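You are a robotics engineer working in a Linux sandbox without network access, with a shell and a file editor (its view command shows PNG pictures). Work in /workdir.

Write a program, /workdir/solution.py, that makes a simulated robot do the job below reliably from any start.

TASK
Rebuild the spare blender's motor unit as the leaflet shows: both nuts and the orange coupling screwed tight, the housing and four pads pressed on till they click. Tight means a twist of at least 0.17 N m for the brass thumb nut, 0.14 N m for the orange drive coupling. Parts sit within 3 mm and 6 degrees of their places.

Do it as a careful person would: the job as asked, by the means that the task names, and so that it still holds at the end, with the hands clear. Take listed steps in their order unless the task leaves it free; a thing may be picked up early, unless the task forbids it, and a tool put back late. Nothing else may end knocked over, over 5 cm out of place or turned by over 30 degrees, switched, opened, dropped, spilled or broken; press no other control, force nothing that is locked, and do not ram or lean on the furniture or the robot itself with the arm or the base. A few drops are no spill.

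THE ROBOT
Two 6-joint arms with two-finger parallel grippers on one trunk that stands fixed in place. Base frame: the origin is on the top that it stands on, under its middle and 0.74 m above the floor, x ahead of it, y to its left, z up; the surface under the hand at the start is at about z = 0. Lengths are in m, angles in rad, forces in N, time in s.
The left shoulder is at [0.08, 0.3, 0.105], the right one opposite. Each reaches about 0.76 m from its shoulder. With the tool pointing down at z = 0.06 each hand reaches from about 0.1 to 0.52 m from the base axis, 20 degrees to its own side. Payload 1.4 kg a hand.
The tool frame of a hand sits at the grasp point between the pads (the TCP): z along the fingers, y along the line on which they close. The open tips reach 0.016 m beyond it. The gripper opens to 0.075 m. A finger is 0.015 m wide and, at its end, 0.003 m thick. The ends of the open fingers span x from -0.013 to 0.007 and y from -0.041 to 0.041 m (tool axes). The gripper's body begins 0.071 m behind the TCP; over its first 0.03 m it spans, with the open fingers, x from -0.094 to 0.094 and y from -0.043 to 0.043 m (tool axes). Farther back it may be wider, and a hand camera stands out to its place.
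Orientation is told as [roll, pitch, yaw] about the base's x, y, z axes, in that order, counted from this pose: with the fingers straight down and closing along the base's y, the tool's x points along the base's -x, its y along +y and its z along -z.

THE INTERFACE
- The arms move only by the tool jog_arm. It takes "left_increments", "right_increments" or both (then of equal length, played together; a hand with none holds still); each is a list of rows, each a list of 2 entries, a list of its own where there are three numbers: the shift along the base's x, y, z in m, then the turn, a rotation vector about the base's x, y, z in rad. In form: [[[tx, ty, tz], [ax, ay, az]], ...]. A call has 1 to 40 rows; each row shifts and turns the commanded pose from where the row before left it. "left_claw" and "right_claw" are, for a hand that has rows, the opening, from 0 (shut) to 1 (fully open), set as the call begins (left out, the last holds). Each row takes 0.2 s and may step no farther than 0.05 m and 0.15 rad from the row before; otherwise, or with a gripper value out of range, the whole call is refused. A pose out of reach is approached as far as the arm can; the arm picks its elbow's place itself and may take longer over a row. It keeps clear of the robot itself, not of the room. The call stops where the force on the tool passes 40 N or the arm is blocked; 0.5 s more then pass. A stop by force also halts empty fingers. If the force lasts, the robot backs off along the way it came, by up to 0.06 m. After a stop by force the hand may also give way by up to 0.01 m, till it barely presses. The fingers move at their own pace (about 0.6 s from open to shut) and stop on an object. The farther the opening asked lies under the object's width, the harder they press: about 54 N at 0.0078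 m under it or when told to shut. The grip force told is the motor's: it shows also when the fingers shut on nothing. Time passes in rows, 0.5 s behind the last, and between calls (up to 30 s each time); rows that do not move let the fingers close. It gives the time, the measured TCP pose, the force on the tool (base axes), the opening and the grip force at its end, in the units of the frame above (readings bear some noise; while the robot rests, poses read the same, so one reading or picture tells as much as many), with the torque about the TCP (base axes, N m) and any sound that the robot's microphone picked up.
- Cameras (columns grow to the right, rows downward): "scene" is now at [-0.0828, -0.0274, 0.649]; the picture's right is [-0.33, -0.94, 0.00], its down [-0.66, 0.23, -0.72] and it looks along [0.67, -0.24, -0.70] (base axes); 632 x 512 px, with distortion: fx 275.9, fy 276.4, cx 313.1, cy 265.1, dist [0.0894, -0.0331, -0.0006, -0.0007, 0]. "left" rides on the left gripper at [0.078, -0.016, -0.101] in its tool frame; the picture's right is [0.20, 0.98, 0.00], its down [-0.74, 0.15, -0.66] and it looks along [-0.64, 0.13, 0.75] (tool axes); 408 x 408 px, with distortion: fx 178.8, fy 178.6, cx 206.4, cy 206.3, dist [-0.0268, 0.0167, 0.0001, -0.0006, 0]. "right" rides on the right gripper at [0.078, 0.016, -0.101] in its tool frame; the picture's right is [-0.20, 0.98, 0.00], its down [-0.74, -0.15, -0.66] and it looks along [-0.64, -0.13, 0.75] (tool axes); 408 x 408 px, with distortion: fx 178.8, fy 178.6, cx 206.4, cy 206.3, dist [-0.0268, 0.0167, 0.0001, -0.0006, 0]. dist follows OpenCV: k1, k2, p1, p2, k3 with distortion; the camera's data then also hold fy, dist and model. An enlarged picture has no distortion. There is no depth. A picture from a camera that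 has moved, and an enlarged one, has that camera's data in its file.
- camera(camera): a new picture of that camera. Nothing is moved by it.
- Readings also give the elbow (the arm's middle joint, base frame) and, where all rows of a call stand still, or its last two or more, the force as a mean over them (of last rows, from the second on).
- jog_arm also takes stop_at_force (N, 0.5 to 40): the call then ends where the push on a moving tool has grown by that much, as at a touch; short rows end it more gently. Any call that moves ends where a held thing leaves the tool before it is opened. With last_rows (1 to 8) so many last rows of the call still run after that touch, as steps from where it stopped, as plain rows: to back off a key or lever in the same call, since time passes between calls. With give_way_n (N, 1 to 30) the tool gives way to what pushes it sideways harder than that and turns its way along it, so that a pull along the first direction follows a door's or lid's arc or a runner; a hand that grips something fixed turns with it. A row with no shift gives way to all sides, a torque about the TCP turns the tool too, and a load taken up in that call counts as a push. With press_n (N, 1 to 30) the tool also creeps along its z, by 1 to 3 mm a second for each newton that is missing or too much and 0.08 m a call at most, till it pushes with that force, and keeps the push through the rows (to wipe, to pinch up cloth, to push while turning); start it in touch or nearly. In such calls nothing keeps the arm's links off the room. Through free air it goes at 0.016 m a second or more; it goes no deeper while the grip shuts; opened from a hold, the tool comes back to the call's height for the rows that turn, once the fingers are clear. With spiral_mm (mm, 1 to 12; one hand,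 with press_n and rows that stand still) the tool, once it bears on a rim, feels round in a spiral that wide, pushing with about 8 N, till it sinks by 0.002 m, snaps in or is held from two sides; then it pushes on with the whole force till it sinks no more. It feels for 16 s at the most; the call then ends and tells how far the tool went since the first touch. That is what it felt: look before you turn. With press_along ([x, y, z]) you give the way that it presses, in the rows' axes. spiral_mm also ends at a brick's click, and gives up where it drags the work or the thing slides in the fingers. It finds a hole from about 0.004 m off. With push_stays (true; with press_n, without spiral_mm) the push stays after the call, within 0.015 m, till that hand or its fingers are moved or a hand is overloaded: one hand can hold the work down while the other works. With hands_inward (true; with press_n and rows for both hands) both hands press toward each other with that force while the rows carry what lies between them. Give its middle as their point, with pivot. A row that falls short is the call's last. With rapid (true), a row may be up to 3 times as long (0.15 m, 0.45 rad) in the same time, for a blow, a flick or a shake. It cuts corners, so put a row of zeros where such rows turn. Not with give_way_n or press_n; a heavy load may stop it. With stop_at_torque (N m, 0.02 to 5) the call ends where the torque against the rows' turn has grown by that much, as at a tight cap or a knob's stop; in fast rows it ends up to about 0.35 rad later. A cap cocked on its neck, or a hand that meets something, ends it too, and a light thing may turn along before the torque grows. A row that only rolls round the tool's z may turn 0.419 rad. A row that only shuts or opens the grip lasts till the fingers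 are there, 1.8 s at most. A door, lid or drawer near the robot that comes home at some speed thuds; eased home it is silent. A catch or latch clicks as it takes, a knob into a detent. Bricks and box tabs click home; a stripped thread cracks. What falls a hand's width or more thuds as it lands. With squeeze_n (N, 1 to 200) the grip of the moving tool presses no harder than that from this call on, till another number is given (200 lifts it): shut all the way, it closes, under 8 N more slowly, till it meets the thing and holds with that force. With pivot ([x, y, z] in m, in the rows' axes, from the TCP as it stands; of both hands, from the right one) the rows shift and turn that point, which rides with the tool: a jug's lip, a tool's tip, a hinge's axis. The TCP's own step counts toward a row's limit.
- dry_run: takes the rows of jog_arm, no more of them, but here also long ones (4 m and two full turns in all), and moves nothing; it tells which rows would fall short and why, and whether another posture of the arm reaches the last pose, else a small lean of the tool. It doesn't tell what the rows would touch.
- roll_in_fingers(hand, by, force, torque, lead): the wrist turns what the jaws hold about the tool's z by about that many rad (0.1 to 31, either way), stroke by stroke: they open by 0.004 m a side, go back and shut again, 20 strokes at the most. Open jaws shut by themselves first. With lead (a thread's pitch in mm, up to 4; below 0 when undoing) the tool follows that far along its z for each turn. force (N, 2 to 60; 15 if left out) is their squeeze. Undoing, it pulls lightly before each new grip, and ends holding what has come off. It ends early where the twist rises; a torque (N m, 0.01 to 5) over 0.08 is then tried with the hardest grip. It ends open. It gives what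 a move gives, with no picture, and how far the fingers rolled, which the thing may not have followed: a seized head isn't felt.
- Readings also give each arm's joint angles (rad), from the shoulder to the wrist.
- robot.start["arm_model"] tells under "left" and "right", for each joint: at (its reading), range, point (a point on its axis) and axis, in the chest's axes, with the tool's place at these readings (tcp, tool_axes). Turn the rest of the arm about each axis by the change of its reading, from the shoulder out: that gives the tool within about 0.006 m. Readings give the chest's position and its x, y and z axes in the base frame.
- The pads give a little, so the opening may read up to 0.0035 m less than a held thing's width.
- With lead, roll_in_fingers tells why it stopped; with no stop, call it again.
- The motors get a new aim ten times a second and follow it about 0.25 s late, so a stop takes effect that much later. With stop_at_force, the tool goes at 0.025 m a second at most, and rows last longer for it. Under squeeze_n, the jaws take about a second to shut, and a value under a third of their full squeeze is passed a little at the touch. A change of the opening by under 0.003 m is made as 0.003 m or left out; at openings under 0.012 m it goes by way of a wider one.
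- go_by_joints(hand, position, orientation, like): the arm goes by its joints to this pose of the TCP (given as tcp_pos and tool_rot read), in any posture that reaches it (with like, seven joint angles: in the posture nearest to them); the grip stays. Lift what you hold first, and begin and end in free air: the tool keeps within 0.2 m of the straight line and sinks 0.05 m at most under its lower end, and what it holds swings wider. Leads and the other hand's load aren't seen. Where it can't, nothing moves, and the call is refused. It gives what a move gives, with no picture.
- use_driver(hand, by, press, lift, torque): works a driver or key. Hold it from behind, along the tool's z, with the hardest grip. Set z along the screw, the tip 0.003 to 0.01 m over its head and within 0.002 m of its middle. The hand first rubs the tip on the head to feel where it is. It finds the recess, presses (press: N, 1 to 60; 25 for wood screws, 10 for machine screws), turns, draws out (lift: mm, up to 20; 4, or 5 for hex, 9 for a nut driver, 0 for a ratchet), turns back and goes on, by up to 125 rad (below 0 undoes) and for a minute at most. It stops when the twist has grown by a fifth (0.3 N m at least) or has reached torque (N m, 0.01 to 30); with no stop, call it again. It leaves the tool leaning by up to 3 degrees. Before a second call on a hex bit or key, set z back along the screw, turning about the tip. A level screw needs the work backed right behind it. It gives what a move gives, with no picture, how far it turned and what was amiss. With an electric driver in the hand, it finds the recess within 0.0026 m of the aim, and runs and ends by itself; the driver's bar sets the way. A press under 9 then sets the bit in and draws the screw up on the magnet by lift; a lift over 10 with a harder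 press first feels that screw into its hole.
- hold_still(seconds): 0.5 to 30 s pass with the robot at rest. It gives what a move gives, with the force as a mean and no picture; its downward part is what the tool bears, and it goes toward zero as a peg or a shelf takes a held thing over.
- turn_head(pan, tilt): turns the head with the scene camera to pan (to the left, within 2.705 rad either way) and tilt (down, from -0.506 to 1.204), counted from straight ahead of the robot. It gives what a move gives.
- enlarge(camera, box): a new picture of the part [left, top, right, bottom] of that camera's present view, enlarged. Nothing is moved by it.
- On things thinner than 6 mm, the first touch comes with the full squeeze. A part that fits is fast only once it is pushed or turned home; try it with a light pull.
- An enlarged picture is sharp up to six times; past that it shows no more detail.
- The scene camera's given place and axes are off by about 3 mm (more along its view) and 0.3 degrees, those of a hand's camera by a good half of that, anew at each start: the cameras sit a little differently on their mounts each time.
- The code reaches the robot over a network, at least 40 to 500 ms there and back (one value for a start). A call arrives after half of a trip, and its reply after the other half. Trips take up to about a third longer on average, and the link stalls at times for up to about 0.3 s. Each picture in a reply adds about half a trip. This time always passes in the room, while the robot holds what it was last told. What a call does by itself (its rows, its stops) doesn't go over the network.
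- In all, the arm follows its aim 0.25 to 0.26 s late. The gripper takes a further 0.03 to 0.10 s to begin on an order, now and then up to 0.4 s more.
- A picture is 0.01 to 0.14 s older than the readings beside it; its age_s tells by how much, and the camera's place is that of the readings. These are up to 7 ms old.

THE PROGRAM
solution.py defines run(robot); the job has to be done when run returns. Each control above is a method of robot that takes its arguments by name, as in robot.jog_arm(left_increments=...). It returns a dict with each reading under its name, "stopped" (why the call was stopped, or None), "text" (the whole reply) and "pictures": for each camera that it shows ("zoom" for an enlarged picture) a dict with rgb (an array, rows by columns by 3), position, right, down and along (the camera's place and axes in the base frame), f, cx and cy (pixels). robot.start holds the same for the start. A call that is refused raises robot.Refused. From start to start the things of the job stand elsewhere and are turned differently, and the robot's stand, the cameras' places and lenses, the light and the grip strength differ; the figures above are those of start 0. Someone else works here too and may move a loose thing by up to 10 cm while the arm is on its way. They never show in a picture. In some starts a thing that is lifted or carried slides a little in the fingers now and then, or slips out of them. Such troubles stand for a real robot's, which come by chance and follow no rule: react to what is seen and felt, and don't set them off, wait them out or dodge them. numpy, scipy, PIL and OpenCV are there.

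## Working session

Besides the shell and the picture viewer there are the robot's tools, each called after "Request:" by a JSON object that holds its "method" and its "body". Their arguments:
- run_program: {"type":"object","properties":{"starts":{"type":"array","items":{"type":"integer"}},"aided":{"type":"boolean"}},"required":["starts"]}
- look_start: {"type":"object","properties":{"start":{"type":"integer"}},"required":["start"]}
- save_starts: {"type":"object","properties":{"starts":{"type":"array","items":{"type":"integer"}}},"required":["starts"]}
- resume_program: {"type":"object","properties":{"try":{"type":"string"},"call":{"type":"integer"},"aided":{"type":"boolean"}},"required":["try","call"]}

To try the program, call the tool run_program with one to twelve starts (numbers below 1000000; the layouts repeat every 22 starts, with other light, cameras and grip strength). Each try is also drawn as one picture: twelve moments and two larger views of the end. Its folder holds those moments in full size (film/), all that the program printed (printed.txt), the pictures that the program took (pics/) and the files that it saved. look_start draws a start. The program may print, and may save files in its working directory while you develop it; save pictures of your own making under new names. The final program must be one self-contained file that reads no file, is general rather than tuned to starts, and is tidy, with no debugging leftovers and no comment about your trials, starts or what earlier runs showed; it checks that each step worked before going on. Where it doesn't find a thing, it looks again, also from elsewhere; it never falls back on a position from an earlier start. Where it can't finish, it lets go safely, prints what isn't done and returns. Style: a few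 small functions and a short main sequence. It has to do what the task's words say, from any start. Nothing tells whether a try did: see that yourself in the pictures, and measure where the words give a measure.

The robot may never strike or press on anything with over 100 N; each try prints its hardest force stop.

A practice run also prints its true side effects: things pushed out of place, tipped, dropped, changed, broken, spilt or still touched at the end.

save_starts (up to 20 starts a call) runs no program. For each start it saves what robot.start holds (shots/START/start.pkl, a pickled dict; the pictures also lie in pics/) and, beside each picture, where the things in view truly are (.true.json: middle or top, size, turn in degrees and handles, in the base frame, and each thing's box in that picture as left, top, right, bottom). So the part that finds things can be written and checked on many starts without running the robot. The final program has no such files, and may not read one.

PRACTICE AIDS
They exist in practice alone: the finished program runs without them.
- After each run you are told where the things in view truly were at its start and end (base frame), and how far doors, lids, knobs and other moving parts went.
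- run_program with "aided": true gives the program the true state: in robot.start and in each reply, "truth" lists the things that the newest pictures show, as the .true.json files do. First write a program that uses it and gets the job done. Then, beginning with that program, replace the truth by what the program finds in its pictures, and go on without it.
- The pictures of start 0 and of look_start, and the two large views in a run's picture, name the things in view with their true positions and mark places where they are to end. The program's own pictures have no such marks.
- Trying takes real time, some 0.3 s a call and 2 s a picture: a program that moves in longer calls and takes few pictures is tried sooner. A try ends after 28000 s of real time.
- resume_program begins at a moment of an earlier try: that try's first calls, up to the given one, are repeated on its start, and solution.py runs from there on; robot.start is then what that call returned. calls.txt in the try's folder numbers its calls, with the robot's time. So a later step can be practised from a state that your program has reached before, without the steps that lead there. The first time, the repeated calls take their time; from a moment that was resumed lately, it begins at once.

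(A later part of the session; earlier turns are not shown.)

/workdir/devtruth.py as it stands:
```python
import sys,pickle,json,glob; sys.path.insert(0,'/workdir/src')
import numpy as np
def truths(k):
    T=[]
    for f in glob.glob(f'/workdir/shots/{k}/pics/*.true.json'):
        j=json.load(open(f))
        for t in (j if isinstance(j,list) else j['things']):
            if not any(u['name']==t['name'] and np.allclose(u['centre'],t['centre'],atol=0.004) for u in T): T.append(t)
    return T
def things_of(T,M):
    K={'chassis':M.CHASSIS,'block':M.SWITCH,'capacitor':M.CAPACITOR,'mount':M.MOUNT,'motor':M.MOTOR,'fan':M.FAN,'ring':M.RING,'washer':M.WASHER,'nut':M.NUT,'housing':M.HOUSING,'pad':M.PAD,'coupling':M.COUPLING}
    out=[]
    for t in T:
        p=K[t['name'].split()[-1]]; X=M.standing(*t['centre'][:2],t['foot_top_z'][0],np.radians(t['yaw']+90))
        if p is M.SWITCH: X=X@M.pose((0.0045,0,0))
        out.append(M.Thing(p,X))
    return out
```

```bash
cd /workdir && ls && wc -l src/*.py && cat solution.py && cat devrun.py
```

```text
__pycache__
an1.py
an2.py
an3.py
an4.py
bias.py
cal1.py
cal2.py
cal3.py
cal4.py
cal5.py
cal6.py
cal7.py
cal8.py
calib.py
ck.py
cv.py
dev.py
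devrun.py
devsolution.py
devtruth.py
ed.py
fails.py
fake.py
lg.sh
mont.py
old_test010.py
pics
runs
sheet.py
shots
solution.py
src
src_v019
src_v021
src_v022
start0
stats.py
vis0.py
viz.py
  193 src/a_geometry.py
  138 src/b_vision.py
  117 src/c_parts.py
   95 src/c_search.py
  193 src/d_arm.py
   55 src/e_plan.py
  195 src/f_bench.py
  112 src/g_job.py
  279 src/h_build.py
 1377 total
import sys,traceback,resource; sys.path.insert(0,'/workdir')
from devrun import *
import h_build as M
from h_build import *
FORGET={}
def run(robot):
    robot,b,label=load(robot,M)
    try:
        if b is None: b=STATE['job']=Bench(robot)
        for part in PARTS[1:]:
            for i,seat in list(enumerate(part.seats))[len(b.all(part,True)):]:
                if b.things and (i==0 or part is NUT): save(b,'before '+part.name)
                if FORGET.get(START) is part: b.things=[t for t in b.things if t.part is not part]
                try: persist(b,Fitting(b,part,*seat),3)
                except Trouble as t:
                    note('GAVE UP',part.name,str(t)); print('gave up',part.name,t); free_hands(b)
                    if part in (MOUNT,MOTOR,HOUSING): return
                if part is not MOUNT and part is not PAD or i==3: truth(b,part)
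        b.park(); note('DONE',resource.getrusage(0).ru_maxrss)
    except Exception: note('CRASH',traceback.format_exc())
import sys,pickle,os,time; sys.path.insert(0,'/workdir/src'); sys.path.insert(0,'/workdir')
import numpy as np, builtins, cv2
from PIL import Image
from devtruth import things_of
import b_vision as V
np.set_printoptions(linewidth=200,suppress=True,precision=1)
LOG=open('log.txt','w',buffering=1); STATE={'n':0,'job':None}
os.makedirs('v',exist_ok=True)
def fmt(a):
    if isinstance(a,np.ndarray): return str(a*1000)
    if isinstance(a,float): return '%.4g'%a
    return str(a)
def blockers(job,thing): return [b for t in job.things if t is not thing and np.linalg.norm(t.T[:2,3]-thing.T[:2,3])<0.2 for b in t.bodies()]
def note(tag,*a):
    job=STATE['job']; t=job.readings['time_s'] if job else 0
    if tag=='survey':
        v,th=a; from viz import draw
        draw(v,[(t.part.shape,t.T,(0,255,0)) for t in th],0.7).save('survey_%d.jpg'%t); pickle.dump(dict(rgb=cv2.imencode('.png',v.rgb)[1],f=v.f,centre=v.centre,T=v.T),open('survey_%d.pkl'%t,'wb'))
        print(f'{t:6.1f} survey',len(th),file=LOG)
    elif tag=='spot': pass
    elif tag=='truth': truth(job,a[0])
    elif tag=='yaw':
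        if 'truth' in job.robot.start:
            arm=min(job.arms,key=lambda a:a.tool[2,3]); r=job.robot.camera(camera=arm.side).get('truth',[])
            r=[x for x in r if a[0].part.name in x['name'] and np.linalg.norm(np.array(x['centre'][:2])-a[0].T[:2,3])<0.035]
            print(f'{t:6.1f} YAW',*[(x['yaw'],x['foot_top_z'][0]) for x in r],file=LOG)
    elif len(a)>3 and hasattr(a[1],'rgb'):
        thing,v,T,s=a[:4]; n=STATE['n']=STATE['n']+1
        from viz import draw
        np.set_printoptions(precision=1)
        draw(v,[(thing.part.shape,T,(0,255,0))],min(1.0,900/v.rgb.shape[1]),blockers(job,thing),f'{n} {tag} {thing} {s:.2f}').save(f'v/{n:03d}.jpg',quality=85)
        pickle.dump(dict(tag=tag,name=str(thing),rgb=cv2.imencode('.png',v.rgb)[1],f=v.f,centre=v.centre,T=v.T,blockers=v.blockers,others=blockers(job,thing),prior=thing.T,fit=T),open(f'v/{n:03d}.pkl','wb'))
        print(f'{t:6.1f} {tag} #{n} {thing} {s:.2f} d',fmt(V.gap(thing.T,T)),'at',fmt(T[:3,3]),file=LOG)
    else: print(f'{t:6.1f} {tag}',*map(fmt,a),file=LOG)
builtins.note=note
import glob
class Proxy:
    def __init__(s,r,start): s._r=r; s.start=start; s.n=0; s.Refused=r.Refused
    def __getattr__(s,k):
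        f=getattr(s._r,k)
        def g(**a):
            s.n+=1; r=f(**a); x=[l for l in r['text'].split('\n') if l and not l.startswith(('left_','right_','chest','head','time_s','left joints','right joints'))]
            x=[l for l in x if not l.startswith('stops so far')]
            if x and k not in('camera','enlarge'): note('  <',k,' | '.join(x)[:400])
            return r
        return g
START=int(os.getcwd().split('start')[-1].split('_')[0])
def save(job,label,**extra):
    job.extra=extra
    r=job.robot; objs=(job,*job.arms)
    job.arms[0].call('hold_still',seconds=0.5)
    for o in objs: o.robot=None
    parts=sys.modules['c_parts'] if 'c_parts' in sys.modules else STATE['M']
    class P(pickle.Pickler):
        def persistent_id(s,o): return o.name if isinstance(o,parts.Part) else None
    with open('ck_%.1f.pkl'%job.readings['time_s'],'wb') as f: P(f).dump((job,r.start,r.n,label))
    for o in objs: o.robot=r
    note('CHECKPOINT',label,'call',r.n)
def load(robot,M):
    STATE['M']=M
    if 'arm_model' in robot.start and robot.start['time_s']==0: return Proxy(robot,robot.start),None,None
    t=robot.start['time_s']; fs=[f for f in glob.glob(f'/workdir/runs/*start{START}*/ck_*.pkl') if abs(float(f.split('ck_')[1][:-4])-t)<0.35]
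    class U(pickle.Unpickler):
        def persistent_load(s,n): return getattr(M,n.upper())
    job,start,n,label=U(open(sorted(fs)[-1],'rb')).load(); r=Proxy(robot,start); r.n=n
    for o in (job,*job.arms): o.robot=r
    job.readings.update(robot.start); STATE['job']=job
    return r,job,label
def truth(b,part):
    if 'truth' not in b.robot.start: return
    r=b.robot.camera(camera='scene').get('truth',[]); arm=min(b.arms,key=lambda a:a.tool[2,3])
    r=r+b.robot.camera(camera=arm.side).get('truth',[]); C=b.built(STATE['M'].CHASSIS).T; seen=[]
    for t in r:
        n=t['name'].split()[-1]
        if (n=='chassis' or part.name in t['name']) and np.linalg.norm(np.array(t['centre'][:2])-C[:2,3])<0.09 and t['centre'] not in seen:
            seen.append(t['centre']); note('   TRUE',n,str([t['centre'][:2],t['foot_top_z'],t['yaw'],t['tilt']]))
```

```bash
cd /workdir && cat src/h_build.py
```

```text
from g_job import *  # dev


# ---------------------------------------------------------------- building parts in

WAITS = {NUT: 0.007, HOUSING: 0.003, WASHER: 0.005, COUPLING: 0.005, PAD: 0.002}  # over its seat, when let go
THREADS = {NUT: (36, 54), COUPLING: (17, 36)}  # the angle that it runs freely at least, the squeeze for tightening
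TWIST = 0.22  # the torque at which screwing ends
SLACK = 0.01  # how far the fingers open between strokes
PUSHES = {HOUSING: 28, PAD: 18}  # about the force that makes it click


class Fitting:
    """One part on the way to its seat."""

    def __init__(self, bench, part, seat, entry):
        self.bench, self.part, self.seat, self.entry, self.rest = bench, part, seat, entry, WAITS.get(part, 0)
        self.thing = self.arm = self.planned = None
        self.turned, self.fast = 0.0, False

    @property
    def goal(self):
        return self.bench.built(CHASSIS).T @ self.seat

    @property
    def guide(self):
        """The built part that this one is lined up by."""
        return self.bench.built(GUIDES.get(self.part, CHASSIS))

    def over(self, height):
        """The tool pose that holds the part so high over its seat."""
        return tool_for(self.arm, self.goal @ pose((0, 0, height)), self.planned)

    def height(self):
        return gap(self.over(0), self.arm.tool)[2]

    def measure(self, reach):
        if self.part is HOUSING:
            return watch_housing(self.bench, self.arm)
        self.bench.look(self.arm, self.guide, reach)
        view = self.bench.look_at_held(self.arm)
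        if self.part is PAD:
            T, score = fit(view, PEG, self.goal, (0.002, 0.0003, 0.002, 0.002), 0.002, self.thing.bodies())
            note("peg", score, gap(self.goal, T)[:3])
            if score > 0.5:
                self.bench.put(self.guide, pose(gap(self.goal, T)[:3]) @ self.guide.T)

    def bring(self):
        """Fetch the part and hold it just over its guide."""
        loose = self.bench.all(self.part) or self.bench.search(self.part)
        self.thing = min(loose, key=lambda t: norm(gap(t.T, self.goal)[:2]))
        lift = {MOTOR: 0.082, HOUSING: 0.14}.get(self.part, self.entry + HOVER)
        self.arm, pick, self.planned = choose_grip(self.bench, self.thing, self.goal, lift)
        take(self.bench, self.arm, self.thing, pick)
        self.bench.travel(self.arm, self.arm.joints_for(self.over(lift)))
        self.measure(0.025)
        if lift > self.entry + HOVER:
            self.arm.line_up(self.over(lift - 0.003), 0.0015)
            self.measure(0.004)
            self.arm.move(self.over(self.entry + 0.01), pace=0.008)
            self.measure(0.004)

    def lower(self):
        """Slide the part down its guide, feeling round where it catches; tells whether it came to rest."""
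        arm, margin = self.arm, min(0.004, (self.entry - self.rest) / 2)
        arm.line_up(self.over(self.entry + 0.007), 0.001)
        self.measure(0.003)
        arm.line_up(self.over(self.entry + 0.002), 0.0007)
        for level in (self.entry - 0.007, self.rest - 0.003):
            if self.height() > max(level, self.rest) + 0.001:
                arm.move(raised(arm.tool, level - self.height()), pace=0.005)
                note("lowered", self.thing, "to", level, "at", self.miss(), arm.readings[arm.side + "_ft_force"])
            if self.height() > max(level, self.rest) + margin:
                arm.relax()
                found = arm.press(5, 0.6, spiral_mm=4)["stopped"]
                note("SPIRAL", self.thing, "at", self.miss())
                if not found:
                    arm.relax()
                    break
        self.measure(0.004)
        note("SEEN", self.thing, self.miss(), gap(self.over(0), arm.tool)[3:])
        return self.height() < self.rest + margin and norm(gap(arm.tool @ arm.hold, self.goal)[:2]) < 0.004

    def miss(self):  # dev
        return turn((0, 0, -yaw_of(self.arm.tool @ pose(R=DOWN)))) @ gap(self.over(0), self.arm.tool)[:3]  # dev

    def insert(self):
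        """Put the part on its guide; a push fit is pushed home at once if this arm is strong enough there."""
        self.bring()
        arm = self.arm
        for other in self.bench.arms:
            other.clicked = False
        for _ in range(4):
            if self.lower() or arm.clicked:
                break
            arm.move(raised(arm.tool, self.entry + 0.015 - self.height()), pace=0.008)
        else:
            raise Trouble(f"the {self.thing} does not go on")
        if self.part in PUSHES and arm.strength(arm.q) > PUSHES[self.part] + 3:
            arm.grip(0, 2.2 * PUSHES[self.part])
            arm.push(PUSHES[self.part])
        let_go(arm)
        self.thing.T, self.thing.z, self.thing.seated = self.goal, self.seat[2, 3], True

    def press_home(self):
        """Press on the part with the finger ends, astride the shaft on the housing, till it clicks."""
        bench, part = self.bench, self.part
        opening, points = 0.024 * (part is HOUSING), bench.obstacles(self.thing)

        def touch(yaw, tilt, dz=0.0):
            return pointing(self.goal[:3, 3] + (0, 0, part.top + self.rest + dz), yaw, tilt) @ pose((-0.004, 0, -TIP))

        def cost(arm, yaw, tilt):
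            T = touch(yaw, tilt)
            return awkwardness(arm, T, 0.02, opening, points) + tilt - 0.1 * arm.strength(arm.solve(T)[0])

        arm, yaw, tilt = min(((arm, arm.bearing(self.goal[:3, 3]) + yaw, tilt) for arm in bench.arms
                              for yaw in AROUND[::3] for tilt in np.arange(0.1, 0.7, 0.1)), key=lambda p: cost(*p))
        self.arm, cover = arm, bench.built(HOUSING)
        bench.travel(arm, arm.joints_for(touch(yaw, tilt, 0.025)), opening)
        bench.look(arm, cover, 0.025)
        arm.line_up(touch(yaw, tilt, 0.008), 0.0015)
        bench.look(arm, cover, 0.004)
        arm.move(touch(yaw, tilt, 0.004), touch(yaw, tilt, -0.003), pace=0.004)
        note("touch", arm.side, tilt, gap(touch(yaw, tilt), arm.tool))
        arm.push(PUSHES[part])
        arm.move(raised(arm.tool, 0.025), pace=0.01)
        if not arm.clicked:
            raise Trouble(f"the {part.name} did not click")

    def check(self):
        """Look whether the part lies on its seat."""
        arm, thing = self.arm, self.thing
        for yaw in (None, 0, 0.5, -0.5):
            if yaw is not None:
                self.bench.visit(arm, thing.T[:3, 3], yaw)
                self.bench.look(arm, self.guide, 0.025)
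            view = arm.view(thing.surface())
            T, score = self.bench.locate(view, thing, (0.003, 0.003, 0.03, 0.03), 0.004)
            note("CHECK", thing, view, T, score)
            if score > 0.35 and norm(gap(T, thing.T)[:3]) < 0.004:
                return
        thing.seated = False
        raise Trouble(f"the {thing} is not on its seat")


# ---------------------------------------------------------------- screwing

def widest_stroke(arm, part, foot, points):
    """The worth, tilt, start and end of the best clockwise swing round the part that the arm can make freely."""
    def free(T):
        return (arm.solve(T)[1] > 0.08 and arm.solve(raised(T, 0.025))[1] > 0
                and room(raised(T, -0.003), part.width + SLACK, points) > 0.008)

    yaws = arm.bearing(foot[:3, 3]) + np.arange(2, -2.05, -0.1)
    runs = [(tilt, list(run)[:26]) for tilt in (0, 0.1, 0.2, 0.3, 0.4)
            for ok, run in itertools.groupby(yaws, lambda yaw: free(grasp(part, foot, yaw, tilt))) if ok]
    return max([(run[0] - run[-1] - 2 * tilt, tilt, run[0], run[-1]) for tilt, run in runs if len(run) > 5],
               default=(-9, 0, 0, 0))


class Screwing:
    """One arm turning a part down its thread, stroke by stroke."""

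    def __init__(self, fitting):
        self.fitting, self.part = fitting, fitting.part
        points = fitting.bench.obstacles(fitting.thing)
        points = points[points[:, 2] > fitting.goal[2, 3] + self.part.top + 0.003]
        plans = {arm: widest_stroke(arm, self.part, raised(fitting.goal, 0.002), points) for arm in fitting.bench.arms}
        self.arm = fitting.arm = max(plans, key=lambda arm: plans[arm][0] + 0.5 * (arm is fitting.arm))
        worth, self.tilt, self.start, self.end = plans[self.arm]
        note("strokes", self.arm.side, str(np.round(plans[self.arm], 2)))
        if worth < -1:
            raise Trouble(f"no arm can turn the {self.part.name}")

    @property
    def heading(self):
        middle = (self.start + self.end) / 2
        return middle + wrap(yaw_of(self.arm.tool @ pose(R=DOWN)) - middle)

    def grip_at(self, yaw, dz=0.0):
        return grasp(self.part, raised(self.fitting.goal, 0.002 + dz), yaw, self.tilt)

    def swing(self, to, dz, step=0.35, **options):
        yaws = np.linspace(self.heading, to, int(abs(to - self.heading) / step) + 2)
        return self.arm.glide([self.grip_at(yaw, dz) for yaw in yaws], spin=0.44, rapid=step > 0.15, **options)

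    def tighten(self):
        """A slow stroke with a hard grip. The joints' friction can feign a stop, so it takes three on the spot."""
        self.arm.grip(0, THREADS[self.part][1])
        marks = [self.heading]
        while marks[-1] > self.end + 0.15:
            stopped = self.swing(self.end, -0.002, 0.05 if marks[1:] else 0.1, stop_at_torque=TWIST)
            marks.append(self.heading if "torque" in stopped else self.end)
            note("tighten", marks[-2] - self.heading, "torque" in stopped, self.arm.readings[self.arm.side + "_moment"], self.arm.opening)
            if len(marks) > 3 and marks[-4] - marks[-1] < 0.25:
                return "torque" in stopped
        return False

    def run(self):
        """Run the part down in quick strokes, then tighten it."""
        fitting, arm, width = self.fitting, self.arm, self.part.width
        fitting.bench.travel(arm, arm.joints_for(self.grip_at(self.start, 0.025)), width + SLACK)
        fitting.bench.look(arm, fitting.guide, 0.025)
        arm.relax()
        arm.glide([self.grip_at(self.start, dz) for dz in (0.02, 0.01, 0)], squeeze_n=200)
        for _ in range(int(70 / (self.start - self.end))):
            quick = fitting.turned < THREADS[self.part][0]
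            if quick:
                self.swing(self.end, -0.004, opening=width - 0.0045)
            else:
                fitting.fast = self.tighten()
            fitting.turned += self.start - self.heading
            note("stroke", fitting.turned, gap(self.grip_at(self.heading), arm.tool)[:3], arm.readings[arm.side + "_moment"], arm.opening)
            astray = arm.opening < width - 0.0038 or norm(gap(self.grip_at(self.heading), arm.tool)[:3]) > 0.012
            if astray or not quick:
                arm.grip(width + SLACK)
            if not quick or _ % 4 == 0: note("yaw", fitting.thing)  # dev
            if astray or fitting.fast:
                break
            self.swing(self.start, 0, opening=width + SLACK)
        arm.move(raised(arm.tool, 0.022), pace=0.01)
        if not fitting.fast:
            raise Trouble(f"the {self.part.name} does not come tight")


# ---------------------------------------------------------------- the job

def free_hands(bench):
    """Put back what the hands hold."""
    for arm in bench.arms:
        if arm.held:
            spot, tool = arm.taken_at
            arm.hold = inv(tool) @ spot
            arm.move(raised(arm.tool, 0.02), pace=0.01)
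            set_down(bench, arm, spot, tool)


def build_in(fitting):
    """Do what is still to be done for this part, and check it."""
    if not (fitting.thing and fitting.thing.seated):
        fitting.insert()
    if fitting.part in THREADS and not fitting.fast:
        Screwing(fitting).run()
    if fitting.part not in PUSHES:
        fitting.check()
    elif not fitting.arm.clicked:
        fitting.press_home()


def persist(bench, fitting, tries=4):
    """Build a part in; after any trouble, look the bench over afresh and try again."""
    for failures in range(tries):
        try:
            if failures or not bench.things:
                free_hands(bench)
                bench.survey()
            if not bench.calibrated:
                bench.calibrate()
            return build_in(fitting)
        except Trouble as trouble:
            note("TROUBLE", str(trouble))
            if failures == tries - 1:
                raise


def run(robot):
    bench = Bench(robot)
    todo = [Fitting(bench, part, *seat) for part in PARTS[1:] for seat in part.seats]
    try:
        while todo:
            persist(bench, todo[0])
            todo.pop(0)
    except Trouble as trouble:
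        print(f"Stopped because {trouble}. Not done: {', '.join(f.part.name for f in todo)}.")
    with contextlib.suppress(Trouble):
        free_hands(bench)
    with contextlib.suppress(Trouble):
        bench.park()
```

```bash
cd /workdir && cat src/a_geometry.py src/b_vision.py
```

```text
import contextlib
import functools
import itertools
import re

import cv2
import numpy as np
from scipy.spatial import ConvexHull
from scipy.spatial.transform import Rotation

cv2.setNumThreads(1)
MM = 0.001
DOWN = np.diag([-1.0, 1.0, -1.0])


class Trouble(Exception):
    """A step did not work."""


# ---------------------------------------------------------------- poses

def turn(vector):
    return cv2.Rodrigues(np.array(vector, float))[0]


def turn_of(R):
    return Rotation.from_matrix(R).as_rotvec()


def pose(position=(0, 0, 0), R=np.eye(3)):
    T = np.eye(4)
    T[:3, :3], T[:3, 3] = R, position
    return T


def standing(x, y, z, yaw=0.0):
    return pose((x, y, z), turn((0, 0, yaw)))


def pointing(position, yaw, tilt=0.0):
    """A tool pose: heading yaw, the fingers tilted forward from straight down."""
    return pose(position, turn((0, 0, yaw)) @ turn((0, -tilt, 0)) @ DOWN)


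def raised(T, dz):
    return pose((0, 0, dz)) @ T


def yaw_of(T):
    return np.arctan2(T[1, 0] - T[0, 1], T[0, 0] + T[1, 1])


def upright(T, z=None):
    return standing(T[0, 3], T[1, 3], T[2, 3] if z is None else z, yaw_of(T))


def wrap(angle, period=2 * np.pi):
    return (angle + period / 2) % period - period / 2


def gap(A, B):
    """The shift and the turn, in base axes, that lead from pose A to pose B."""
    return np.r_[B[:3, 3] - A[:3, 3], turn_of(B[:3, :3] @ A[:3, :3].T)]


def moved(T, step):
    return pose(T[:3, 3] + step[:3], turn(step[3:]) @ T[:3, :3])


def apply(T, points):
    return points @ T[:3, :3].T + T[:3, 3]


inv, norm = np.linalg.inv, np.linalg.norm


# ---------------------------------------------------------------- shapes (given in mm, kept in m)

def rim(x, y, z, hx, hy, r, spacing):
    """Points and tangents round a level rounded rectangle."""
    points, tangents = [], []
    n = max(4, int(np.ceil(r * np.pi / 2 / spacing))) if r else 0
    for k, signs in enumerate([(1, 1), (-1, 1), (-1, -1), (1, -1)]):
        straight = 2 * ((hy if k % 2 else hx) - r)
        m = round(straight / spacing)
        a = np.r_[k + (np.arange(n) + 0.5) / max(n, 1), np.full(m, k + 1)] * np.pi / 2
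        run = np.r_[np.zeros(n), (np.arange(m) + 0.5) / max(m, 1) * straight]
        t = np.c_[-np.sin(a), np.cos(a), 0 * a]
        corner = (x + signs[0] * (hx - r), y + signs[1] * (hy - r), z)
        points.append(corner + r * np.c_[np.cos(a), np.sin(a), 0 * a] + run[:, None] * t)
        tangents.append(t)
    return np.vstack(points) * MM, np.vstack(tangents)


def segment(a, b, spacing):
    a, b = np.array(a, float), np.array(b, float)
    n = max(2, int(norm(b - a) / spacing))
    return (a + np.outer((np.arange(n) + 0.5) / n, b - a)) * MM, np.tile((b - a) / norm(b - a), (n, 1))


def hull(points):
    """The bounding planes of a convex body."""
    return np.unique(np.round(ConvexHull(points).equations, 6), axis=0)


class Solid:
    """An upright cylinder or rounded box, wider by flare at its foot; with no height, a level outline.

    shows names the edges that a picture shows clearly: t(op rim), b(ottom rim), s(ides).
    """

    def __init__(self, x, y, z0, z1, r, half=None, flare=0.0, shows="ts"):
        hx, hy = half or (r, r)
        self.size, self.shows = (x, y, z0, z1, r, hx, hy, flare), shows
        self.spacing = float(np.clip((hx + hy) / 16, 0.9, 3))
        ends = {"t": (z1, 0), "b": (z0, flare)}
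        self.rims = [rim(x, y, z, hx + g, hy + g, r and r + g, self.spacing)
                     for key, (z, g) in ends.items() if key in shows]
        self.planes, self.surface = None, np.zeros((0, 3))
        if z1 > z0:
            self.planes = hull(self.rings([(z0 + 0.15, flare - 0.15), (z1 - 0.15, -0.15)], 1e3))
            sides = np.linspace((z0, flare), (z1, 0), int((z1 - z0) / 8) + 2)
            self.surface = self.rings([*sides, *[(z1, -g) for g in np.arange(8, min(hx, hy), 8)]], 8)

    def rings(self, levels, spacing):
        """Points round the solid at these heights, each with its growth in width."""
        x, y, _, _, r, hx, hy, _ = self.size
        return np.vstack([rim(x, y, z, hx + g, hy + g, max(r + g, 0.3), spacing)[0] for z, g in levels])

    def edges(self, eye):
        """Points and tangents of the rims, and of the sides as seen from eye."""
        x, y, z0, z1, r, hx, hy, flare = self.size
        found = list(self.rims)
        if z1 > z0 and "s" in self.shows:
            for signs in {(a * (hx > r), b * (hy > r)) for a in (1, -1) for b in (1, -1)}:
                centre = np.array([x + signs[0] * (hx - r), y + signs[1] * (hy - r)])
                d = eye[:2] / MM - centre
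                spread = np.arccos(np.clip((r + flare * (z1 - eye[2] / MM) / (z1 - z0)) / norm(d), -1, 1))
                for a in np.arctan2(d[1], d[0]) + np.array([spread, -spread])[:2 if r else 1]:
                    n = np.array([np.cos(a), np.sin(a)])
                    if not r or (0 < spread < np.pi and min(n * signs) >= 0):
                        found.append(segment([*centre + (r + flare) * n, z0], [*centre + r * n, z1],
                                             1.3 * self.spacing))
        return found


class Wire:
    """A line of straight edges that hides nothing."""
    planes, surface = None, np.zeros((0, 3))

    def __init__(self, *points):
        self.lines = [segment(a, b, 0.8) for a, b in zip(points, points[1:])]

    def edges(self, eye):
        return self.lines


class Mark(Wire):
    """A line on a shape's -x face, which counts only where that face is seen fairly squarely."""

    def edges(self, eye):
        return self.lines if self.lines[0][0][0, 0] - eye[0] > 0.25 * norm(eye) else []


class Shield(Wire):
    """A body that hides edges and shows none."""

    def __init__(self, planes):
        self.lines, self.planes = [], planes


def hole(x, y, z, r):
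    return Solid(x, y, z, z, r)


def bodies(shape, T):
    """The planes of a shape's solids, with the shape at pose T."""
    return [s.planes @ inv(T) for s in shape if s.planes is not None]


def hidden(points, eye, planes):
    """Which points the convex body hides from eye."""
    a, b = (planes[:, :3] @ np.atleast_2d(p).T + planes[:, 3:] for p in (points, eye))
    out = ~((a > 0) & (b > 0)).any(0)
    a = a[:, out]
    t = a / (a - b + 1e-15)
    out[out] = np.where(a > 0, t, 0).max(0) < np.where(b > 0, t, 1).min(0)
    return out


def clearance(points, obstacles):
    """Roughly the least distance from the points to the convex obstacles; below 0 inside one."""
    return min((p[:, :3] @ points.T + p[:, 3:]).max(0).min(initial=1.0) for p in obstacles)
from a_geometry import *  # dev


# ---------------------------------------------------------------- pictures

def camera_pose(picture):
    axes = np.c_[picture["right"], picture["down"], picture["along"]]
    return pose(picture["position"], Rotation.from_matrix(axes).as_matrix())


class View:
    """An undistorted picture, its camera's pose, and the bodies that are known to block it."""

    def __init__(self, picture, T, blockers=()):
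        self.rgb, self.f, self.centre = picture["rgb"], picture["f"], np.array([picture["cx"], picture["cy"]])
        self.T, self.blockers = T, list(blockers)

    def tones(self):
        return cv2.GaussianBlur(np.sqrt(self.rgb + np.float32(4)), (0, 0), 0.8)

    def pixels(self, points):
        X = apply(inv(self.T), points)
        return self.centre + self.f * X[..., :2] / np.maximum(X[..., 2:], 0.01)

    def slid(self, T, z):
        """Pose T slid along the line of sight to height z."""
        ray = T[:3, 3] - self.T[:3, 3]
        return pose(ray * (z - T[2, 3]) / ray[2]) @ T

    def inside(self, pixels):
        return ((pixels > 4) & (pixels < np.array(self.rgb.shape[1::-1]) - 5)).all(-1)

    def sample(self, pixels):
        u = pixels.astype(np.float32)
        return cv2.remap(self.tones, u[..., 0], u[..., 1], cv2.INTER_LINEAR, borderMode=cv2.BORDER_REPLICATE)

    def outline(self, shape, T, others=()):
        """The points and tangents, in the shape's own frame, of its edges that are in sight at pose T."""
        eye = (inv(T) @ self.T)[:3, 3]
        P, D = (np.vstack(c) for c in zip(*[e for s in shape for e in s.edges(eye)]))
        keep = self.inside(self.pixels(apply(T, P)))
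        for planes in [b @ T for b in [*self.blockers, *others]] + bodies(shape, np.eye(4)):
            keep[keep] = ~hidden(P[keep], eye, planes)
        return P[keep], D[keep]

    def normals(self, P, D, T):
        U = self.pixels(apply(T, P))
        d = self.pixels(apply(T, P + 1e-5 * D)) - U
        return U, np.c_[-d[:, 1], d[:, 0]] / (norm(d, axis=1)[:, None] + 1e-12)

    def edges_near(self, U, N, reach):
        """For each pixel, the best edge within reach along its normal, and the strength of that edge."""
        k = np.arange(-int(reach) - 3, int(reach) + 4)
        line = U[:, None] + k[:, None] * N[:, None]
        profile = sum(self.sample(line + j * N[:, None, ::-1] * (1, -1)) for j in (-1.5, 0, 1.5)) / 3
        g = norm(profile[:, 2:] - profile[:, :-2], axis=2) / 2
        mid, k, i = g[:, 1:-1], k[2:-2], np.arange(len(U))
        merit = ((mid >= g[:, :-2]) & (mid > g[:, 2:])) * np.minimum(mid, 0.5 + 0.2 * mid)
        j = (merit * np.exp(-0.5 * (k / (0.6 * reach)) ** 2)).argmax(1)
        a, b, c, found = g[i, j], g[i, j + 1], g[i, j + 2], merit[i, j] > 0
        offset = k[j] + 0.5 * (a - c) / np.minimum(a - 2 * b + c, -1e-6)
        return U + (offset * found)[:, None] * N, b * found


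def edge_maps(tones, blur):
    """How clearly an edge runs through each pixel, for eight directions of its normal."""
    smooth = cv2.GaussianBlur(tones, (0, 0), blur)
    gx, gy = (cv2.Sobel(smooth, -1, *d, scale=max(blur, 1) / 8) for d in ((1, 0), (0, 1)))
    xx, xy, yy = (np.einsum("ijk,ijk->ij", a, b) for a, b in ((gx, gx), (gx, gy), (gy, gy)))
    angles = np.arange(8, dtype=np.float32) * np.pi / 8
    across = np.array([np.sqrt(abs(xx * c * c + 2 * xy * c * s + yy * s * s))
                       for c, s in zip(np.cos(angles), np.sin(angles))])
    return np.clip(across - np.roll(across, 4, axis=0), 0, 0.4) / 0.4


def zoom(robot, camera, wide, T, points, margin, blockers=()):
    """An enlarged view that holds the points with a margin round them; the camera is at pose T."""
    X = apply(inv(T), points)
    depth, size = np.maximum(X[:, 2:], 0.02), np.array(wide["rgb"].shape[1::-1])
    middle, spare = (wide["cx"], wide["cy"]) + wide["f"] * X[:, :2] / depth, wide["f"] * margin / depth
    low, high = np.clip((middle - spare).min(0), 0, size), np.clip((middle + spare).max(0), 0, size)
    half = size / 2 * max(((high - low) / size).max(), 1 / 6)
    centre = np.clip((low + high) / 2, half, size - half)
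    reply = robot.enlarge(camera=camera, box=[float(v) for v in (*centre - half, *centre + half)])
    return View(reply["pictures"]["zoom"], T, blockers)


def direction_bins(N):
    return np.round(np.arctan2(N[:, 1], N[:, 0]) / np.pi * 8).astype(int) % 8


def snap(view, shape, T, reach, others=()):
    """Pose T shifted across the view, by up to reach, so that the outline lies best on edges."""
    P, D = view.outline(shape, T, others)
    if len(P) < 12:
        return T
    every = len(P) // 300 + 1
    U, N = view.normals(P[::every], D[::every], T)
    per_pixel = apply(inv(view.T) @ T, P)[:, 2].mean() / view.f
    k = max(1, round(reach / per_pixel / 25))
    n = int(reach / per_pixel / k) + 1
    low, high = np.round(U).min(0) - n * k, np.round(U).max(0) + n * k + 1
    pixels = np.stack(np.meshgrid(*map(np.arange, low, high)), -1)
    maps = edge_maps(view.sample(pixels), 0.8 * k)
    total = sum(maps[b, v:v + 2 * n * k + 1:k, u:u + 2 * n * k + 1:k]
                for b, (u, v) in zip(direction_bins(N), (np.round(U) - low - n * k).astype(int)))
    shift = (np.array(np.unravel_index(total.argmax(), total.shape))[::-1] - n) * k * per_pixel
    return pose(view.T[:3, :2] @ shift) @ T


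def fit(view, shape, T, doubt, reach=0.0, others=()):
    """The pose near T at which the shape's edges lie on the picture's, and the share of them that do.

    doubt says how far T may be off: (sideways, up, tilt, yaw). reach is the width of a first rough search.
    """
    prior, stiffness = T, np.diag(1 / np.array(doubt)[[0, 0, 1, 2, 2, 3]] ** 2)
    if reach:
        T = snap(view, shape, T, reach, others)
    for stage, window in enumerate((11, 8, 6, 4.5, 3.2, 2.5, 2.5)):
        if stage % 3 == 0:
            P, D = view.outline(shape, T, others)
            if len(P) < 12:
                return T, 0.0
        U, N = view.normals(P, D, T)
        targets, strength = view.edges_near(U, N, window)
        for width in np.array([0.5, 0.3, 0.2]) * window:
            local = inv(view.T) @ T
            X = apply(local, P)
            miss = ((targets - view.pixels(apply(T, P))) * N).sum(1)
            A = (np.c_[N, -(N * X[:, :2]).sum(1) / X[:, 2]] * view.f / X[:, 2:]) @ local[:3, :3]
            J = np.c_[A, np.cross(P, A)]
            weight = 0.5 * np.clip((strength - 0.08) / 0.25, 0, 1) / (1 + (miss / width) ** 2) ** 2
            drift = gap(np.eye(4), inv(prior) @ T)
            step = np.linalg.solve(J.T @ (J * weight[:, None]) + stiffness,
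                                   J.T @ (weight * miss) - stiffness @ drift)
            T = T @ pose(step[:3], turn(step[3:]))
    return T, float(np.mean((abs(miss) < 1) & (strength > 0.15)))
```

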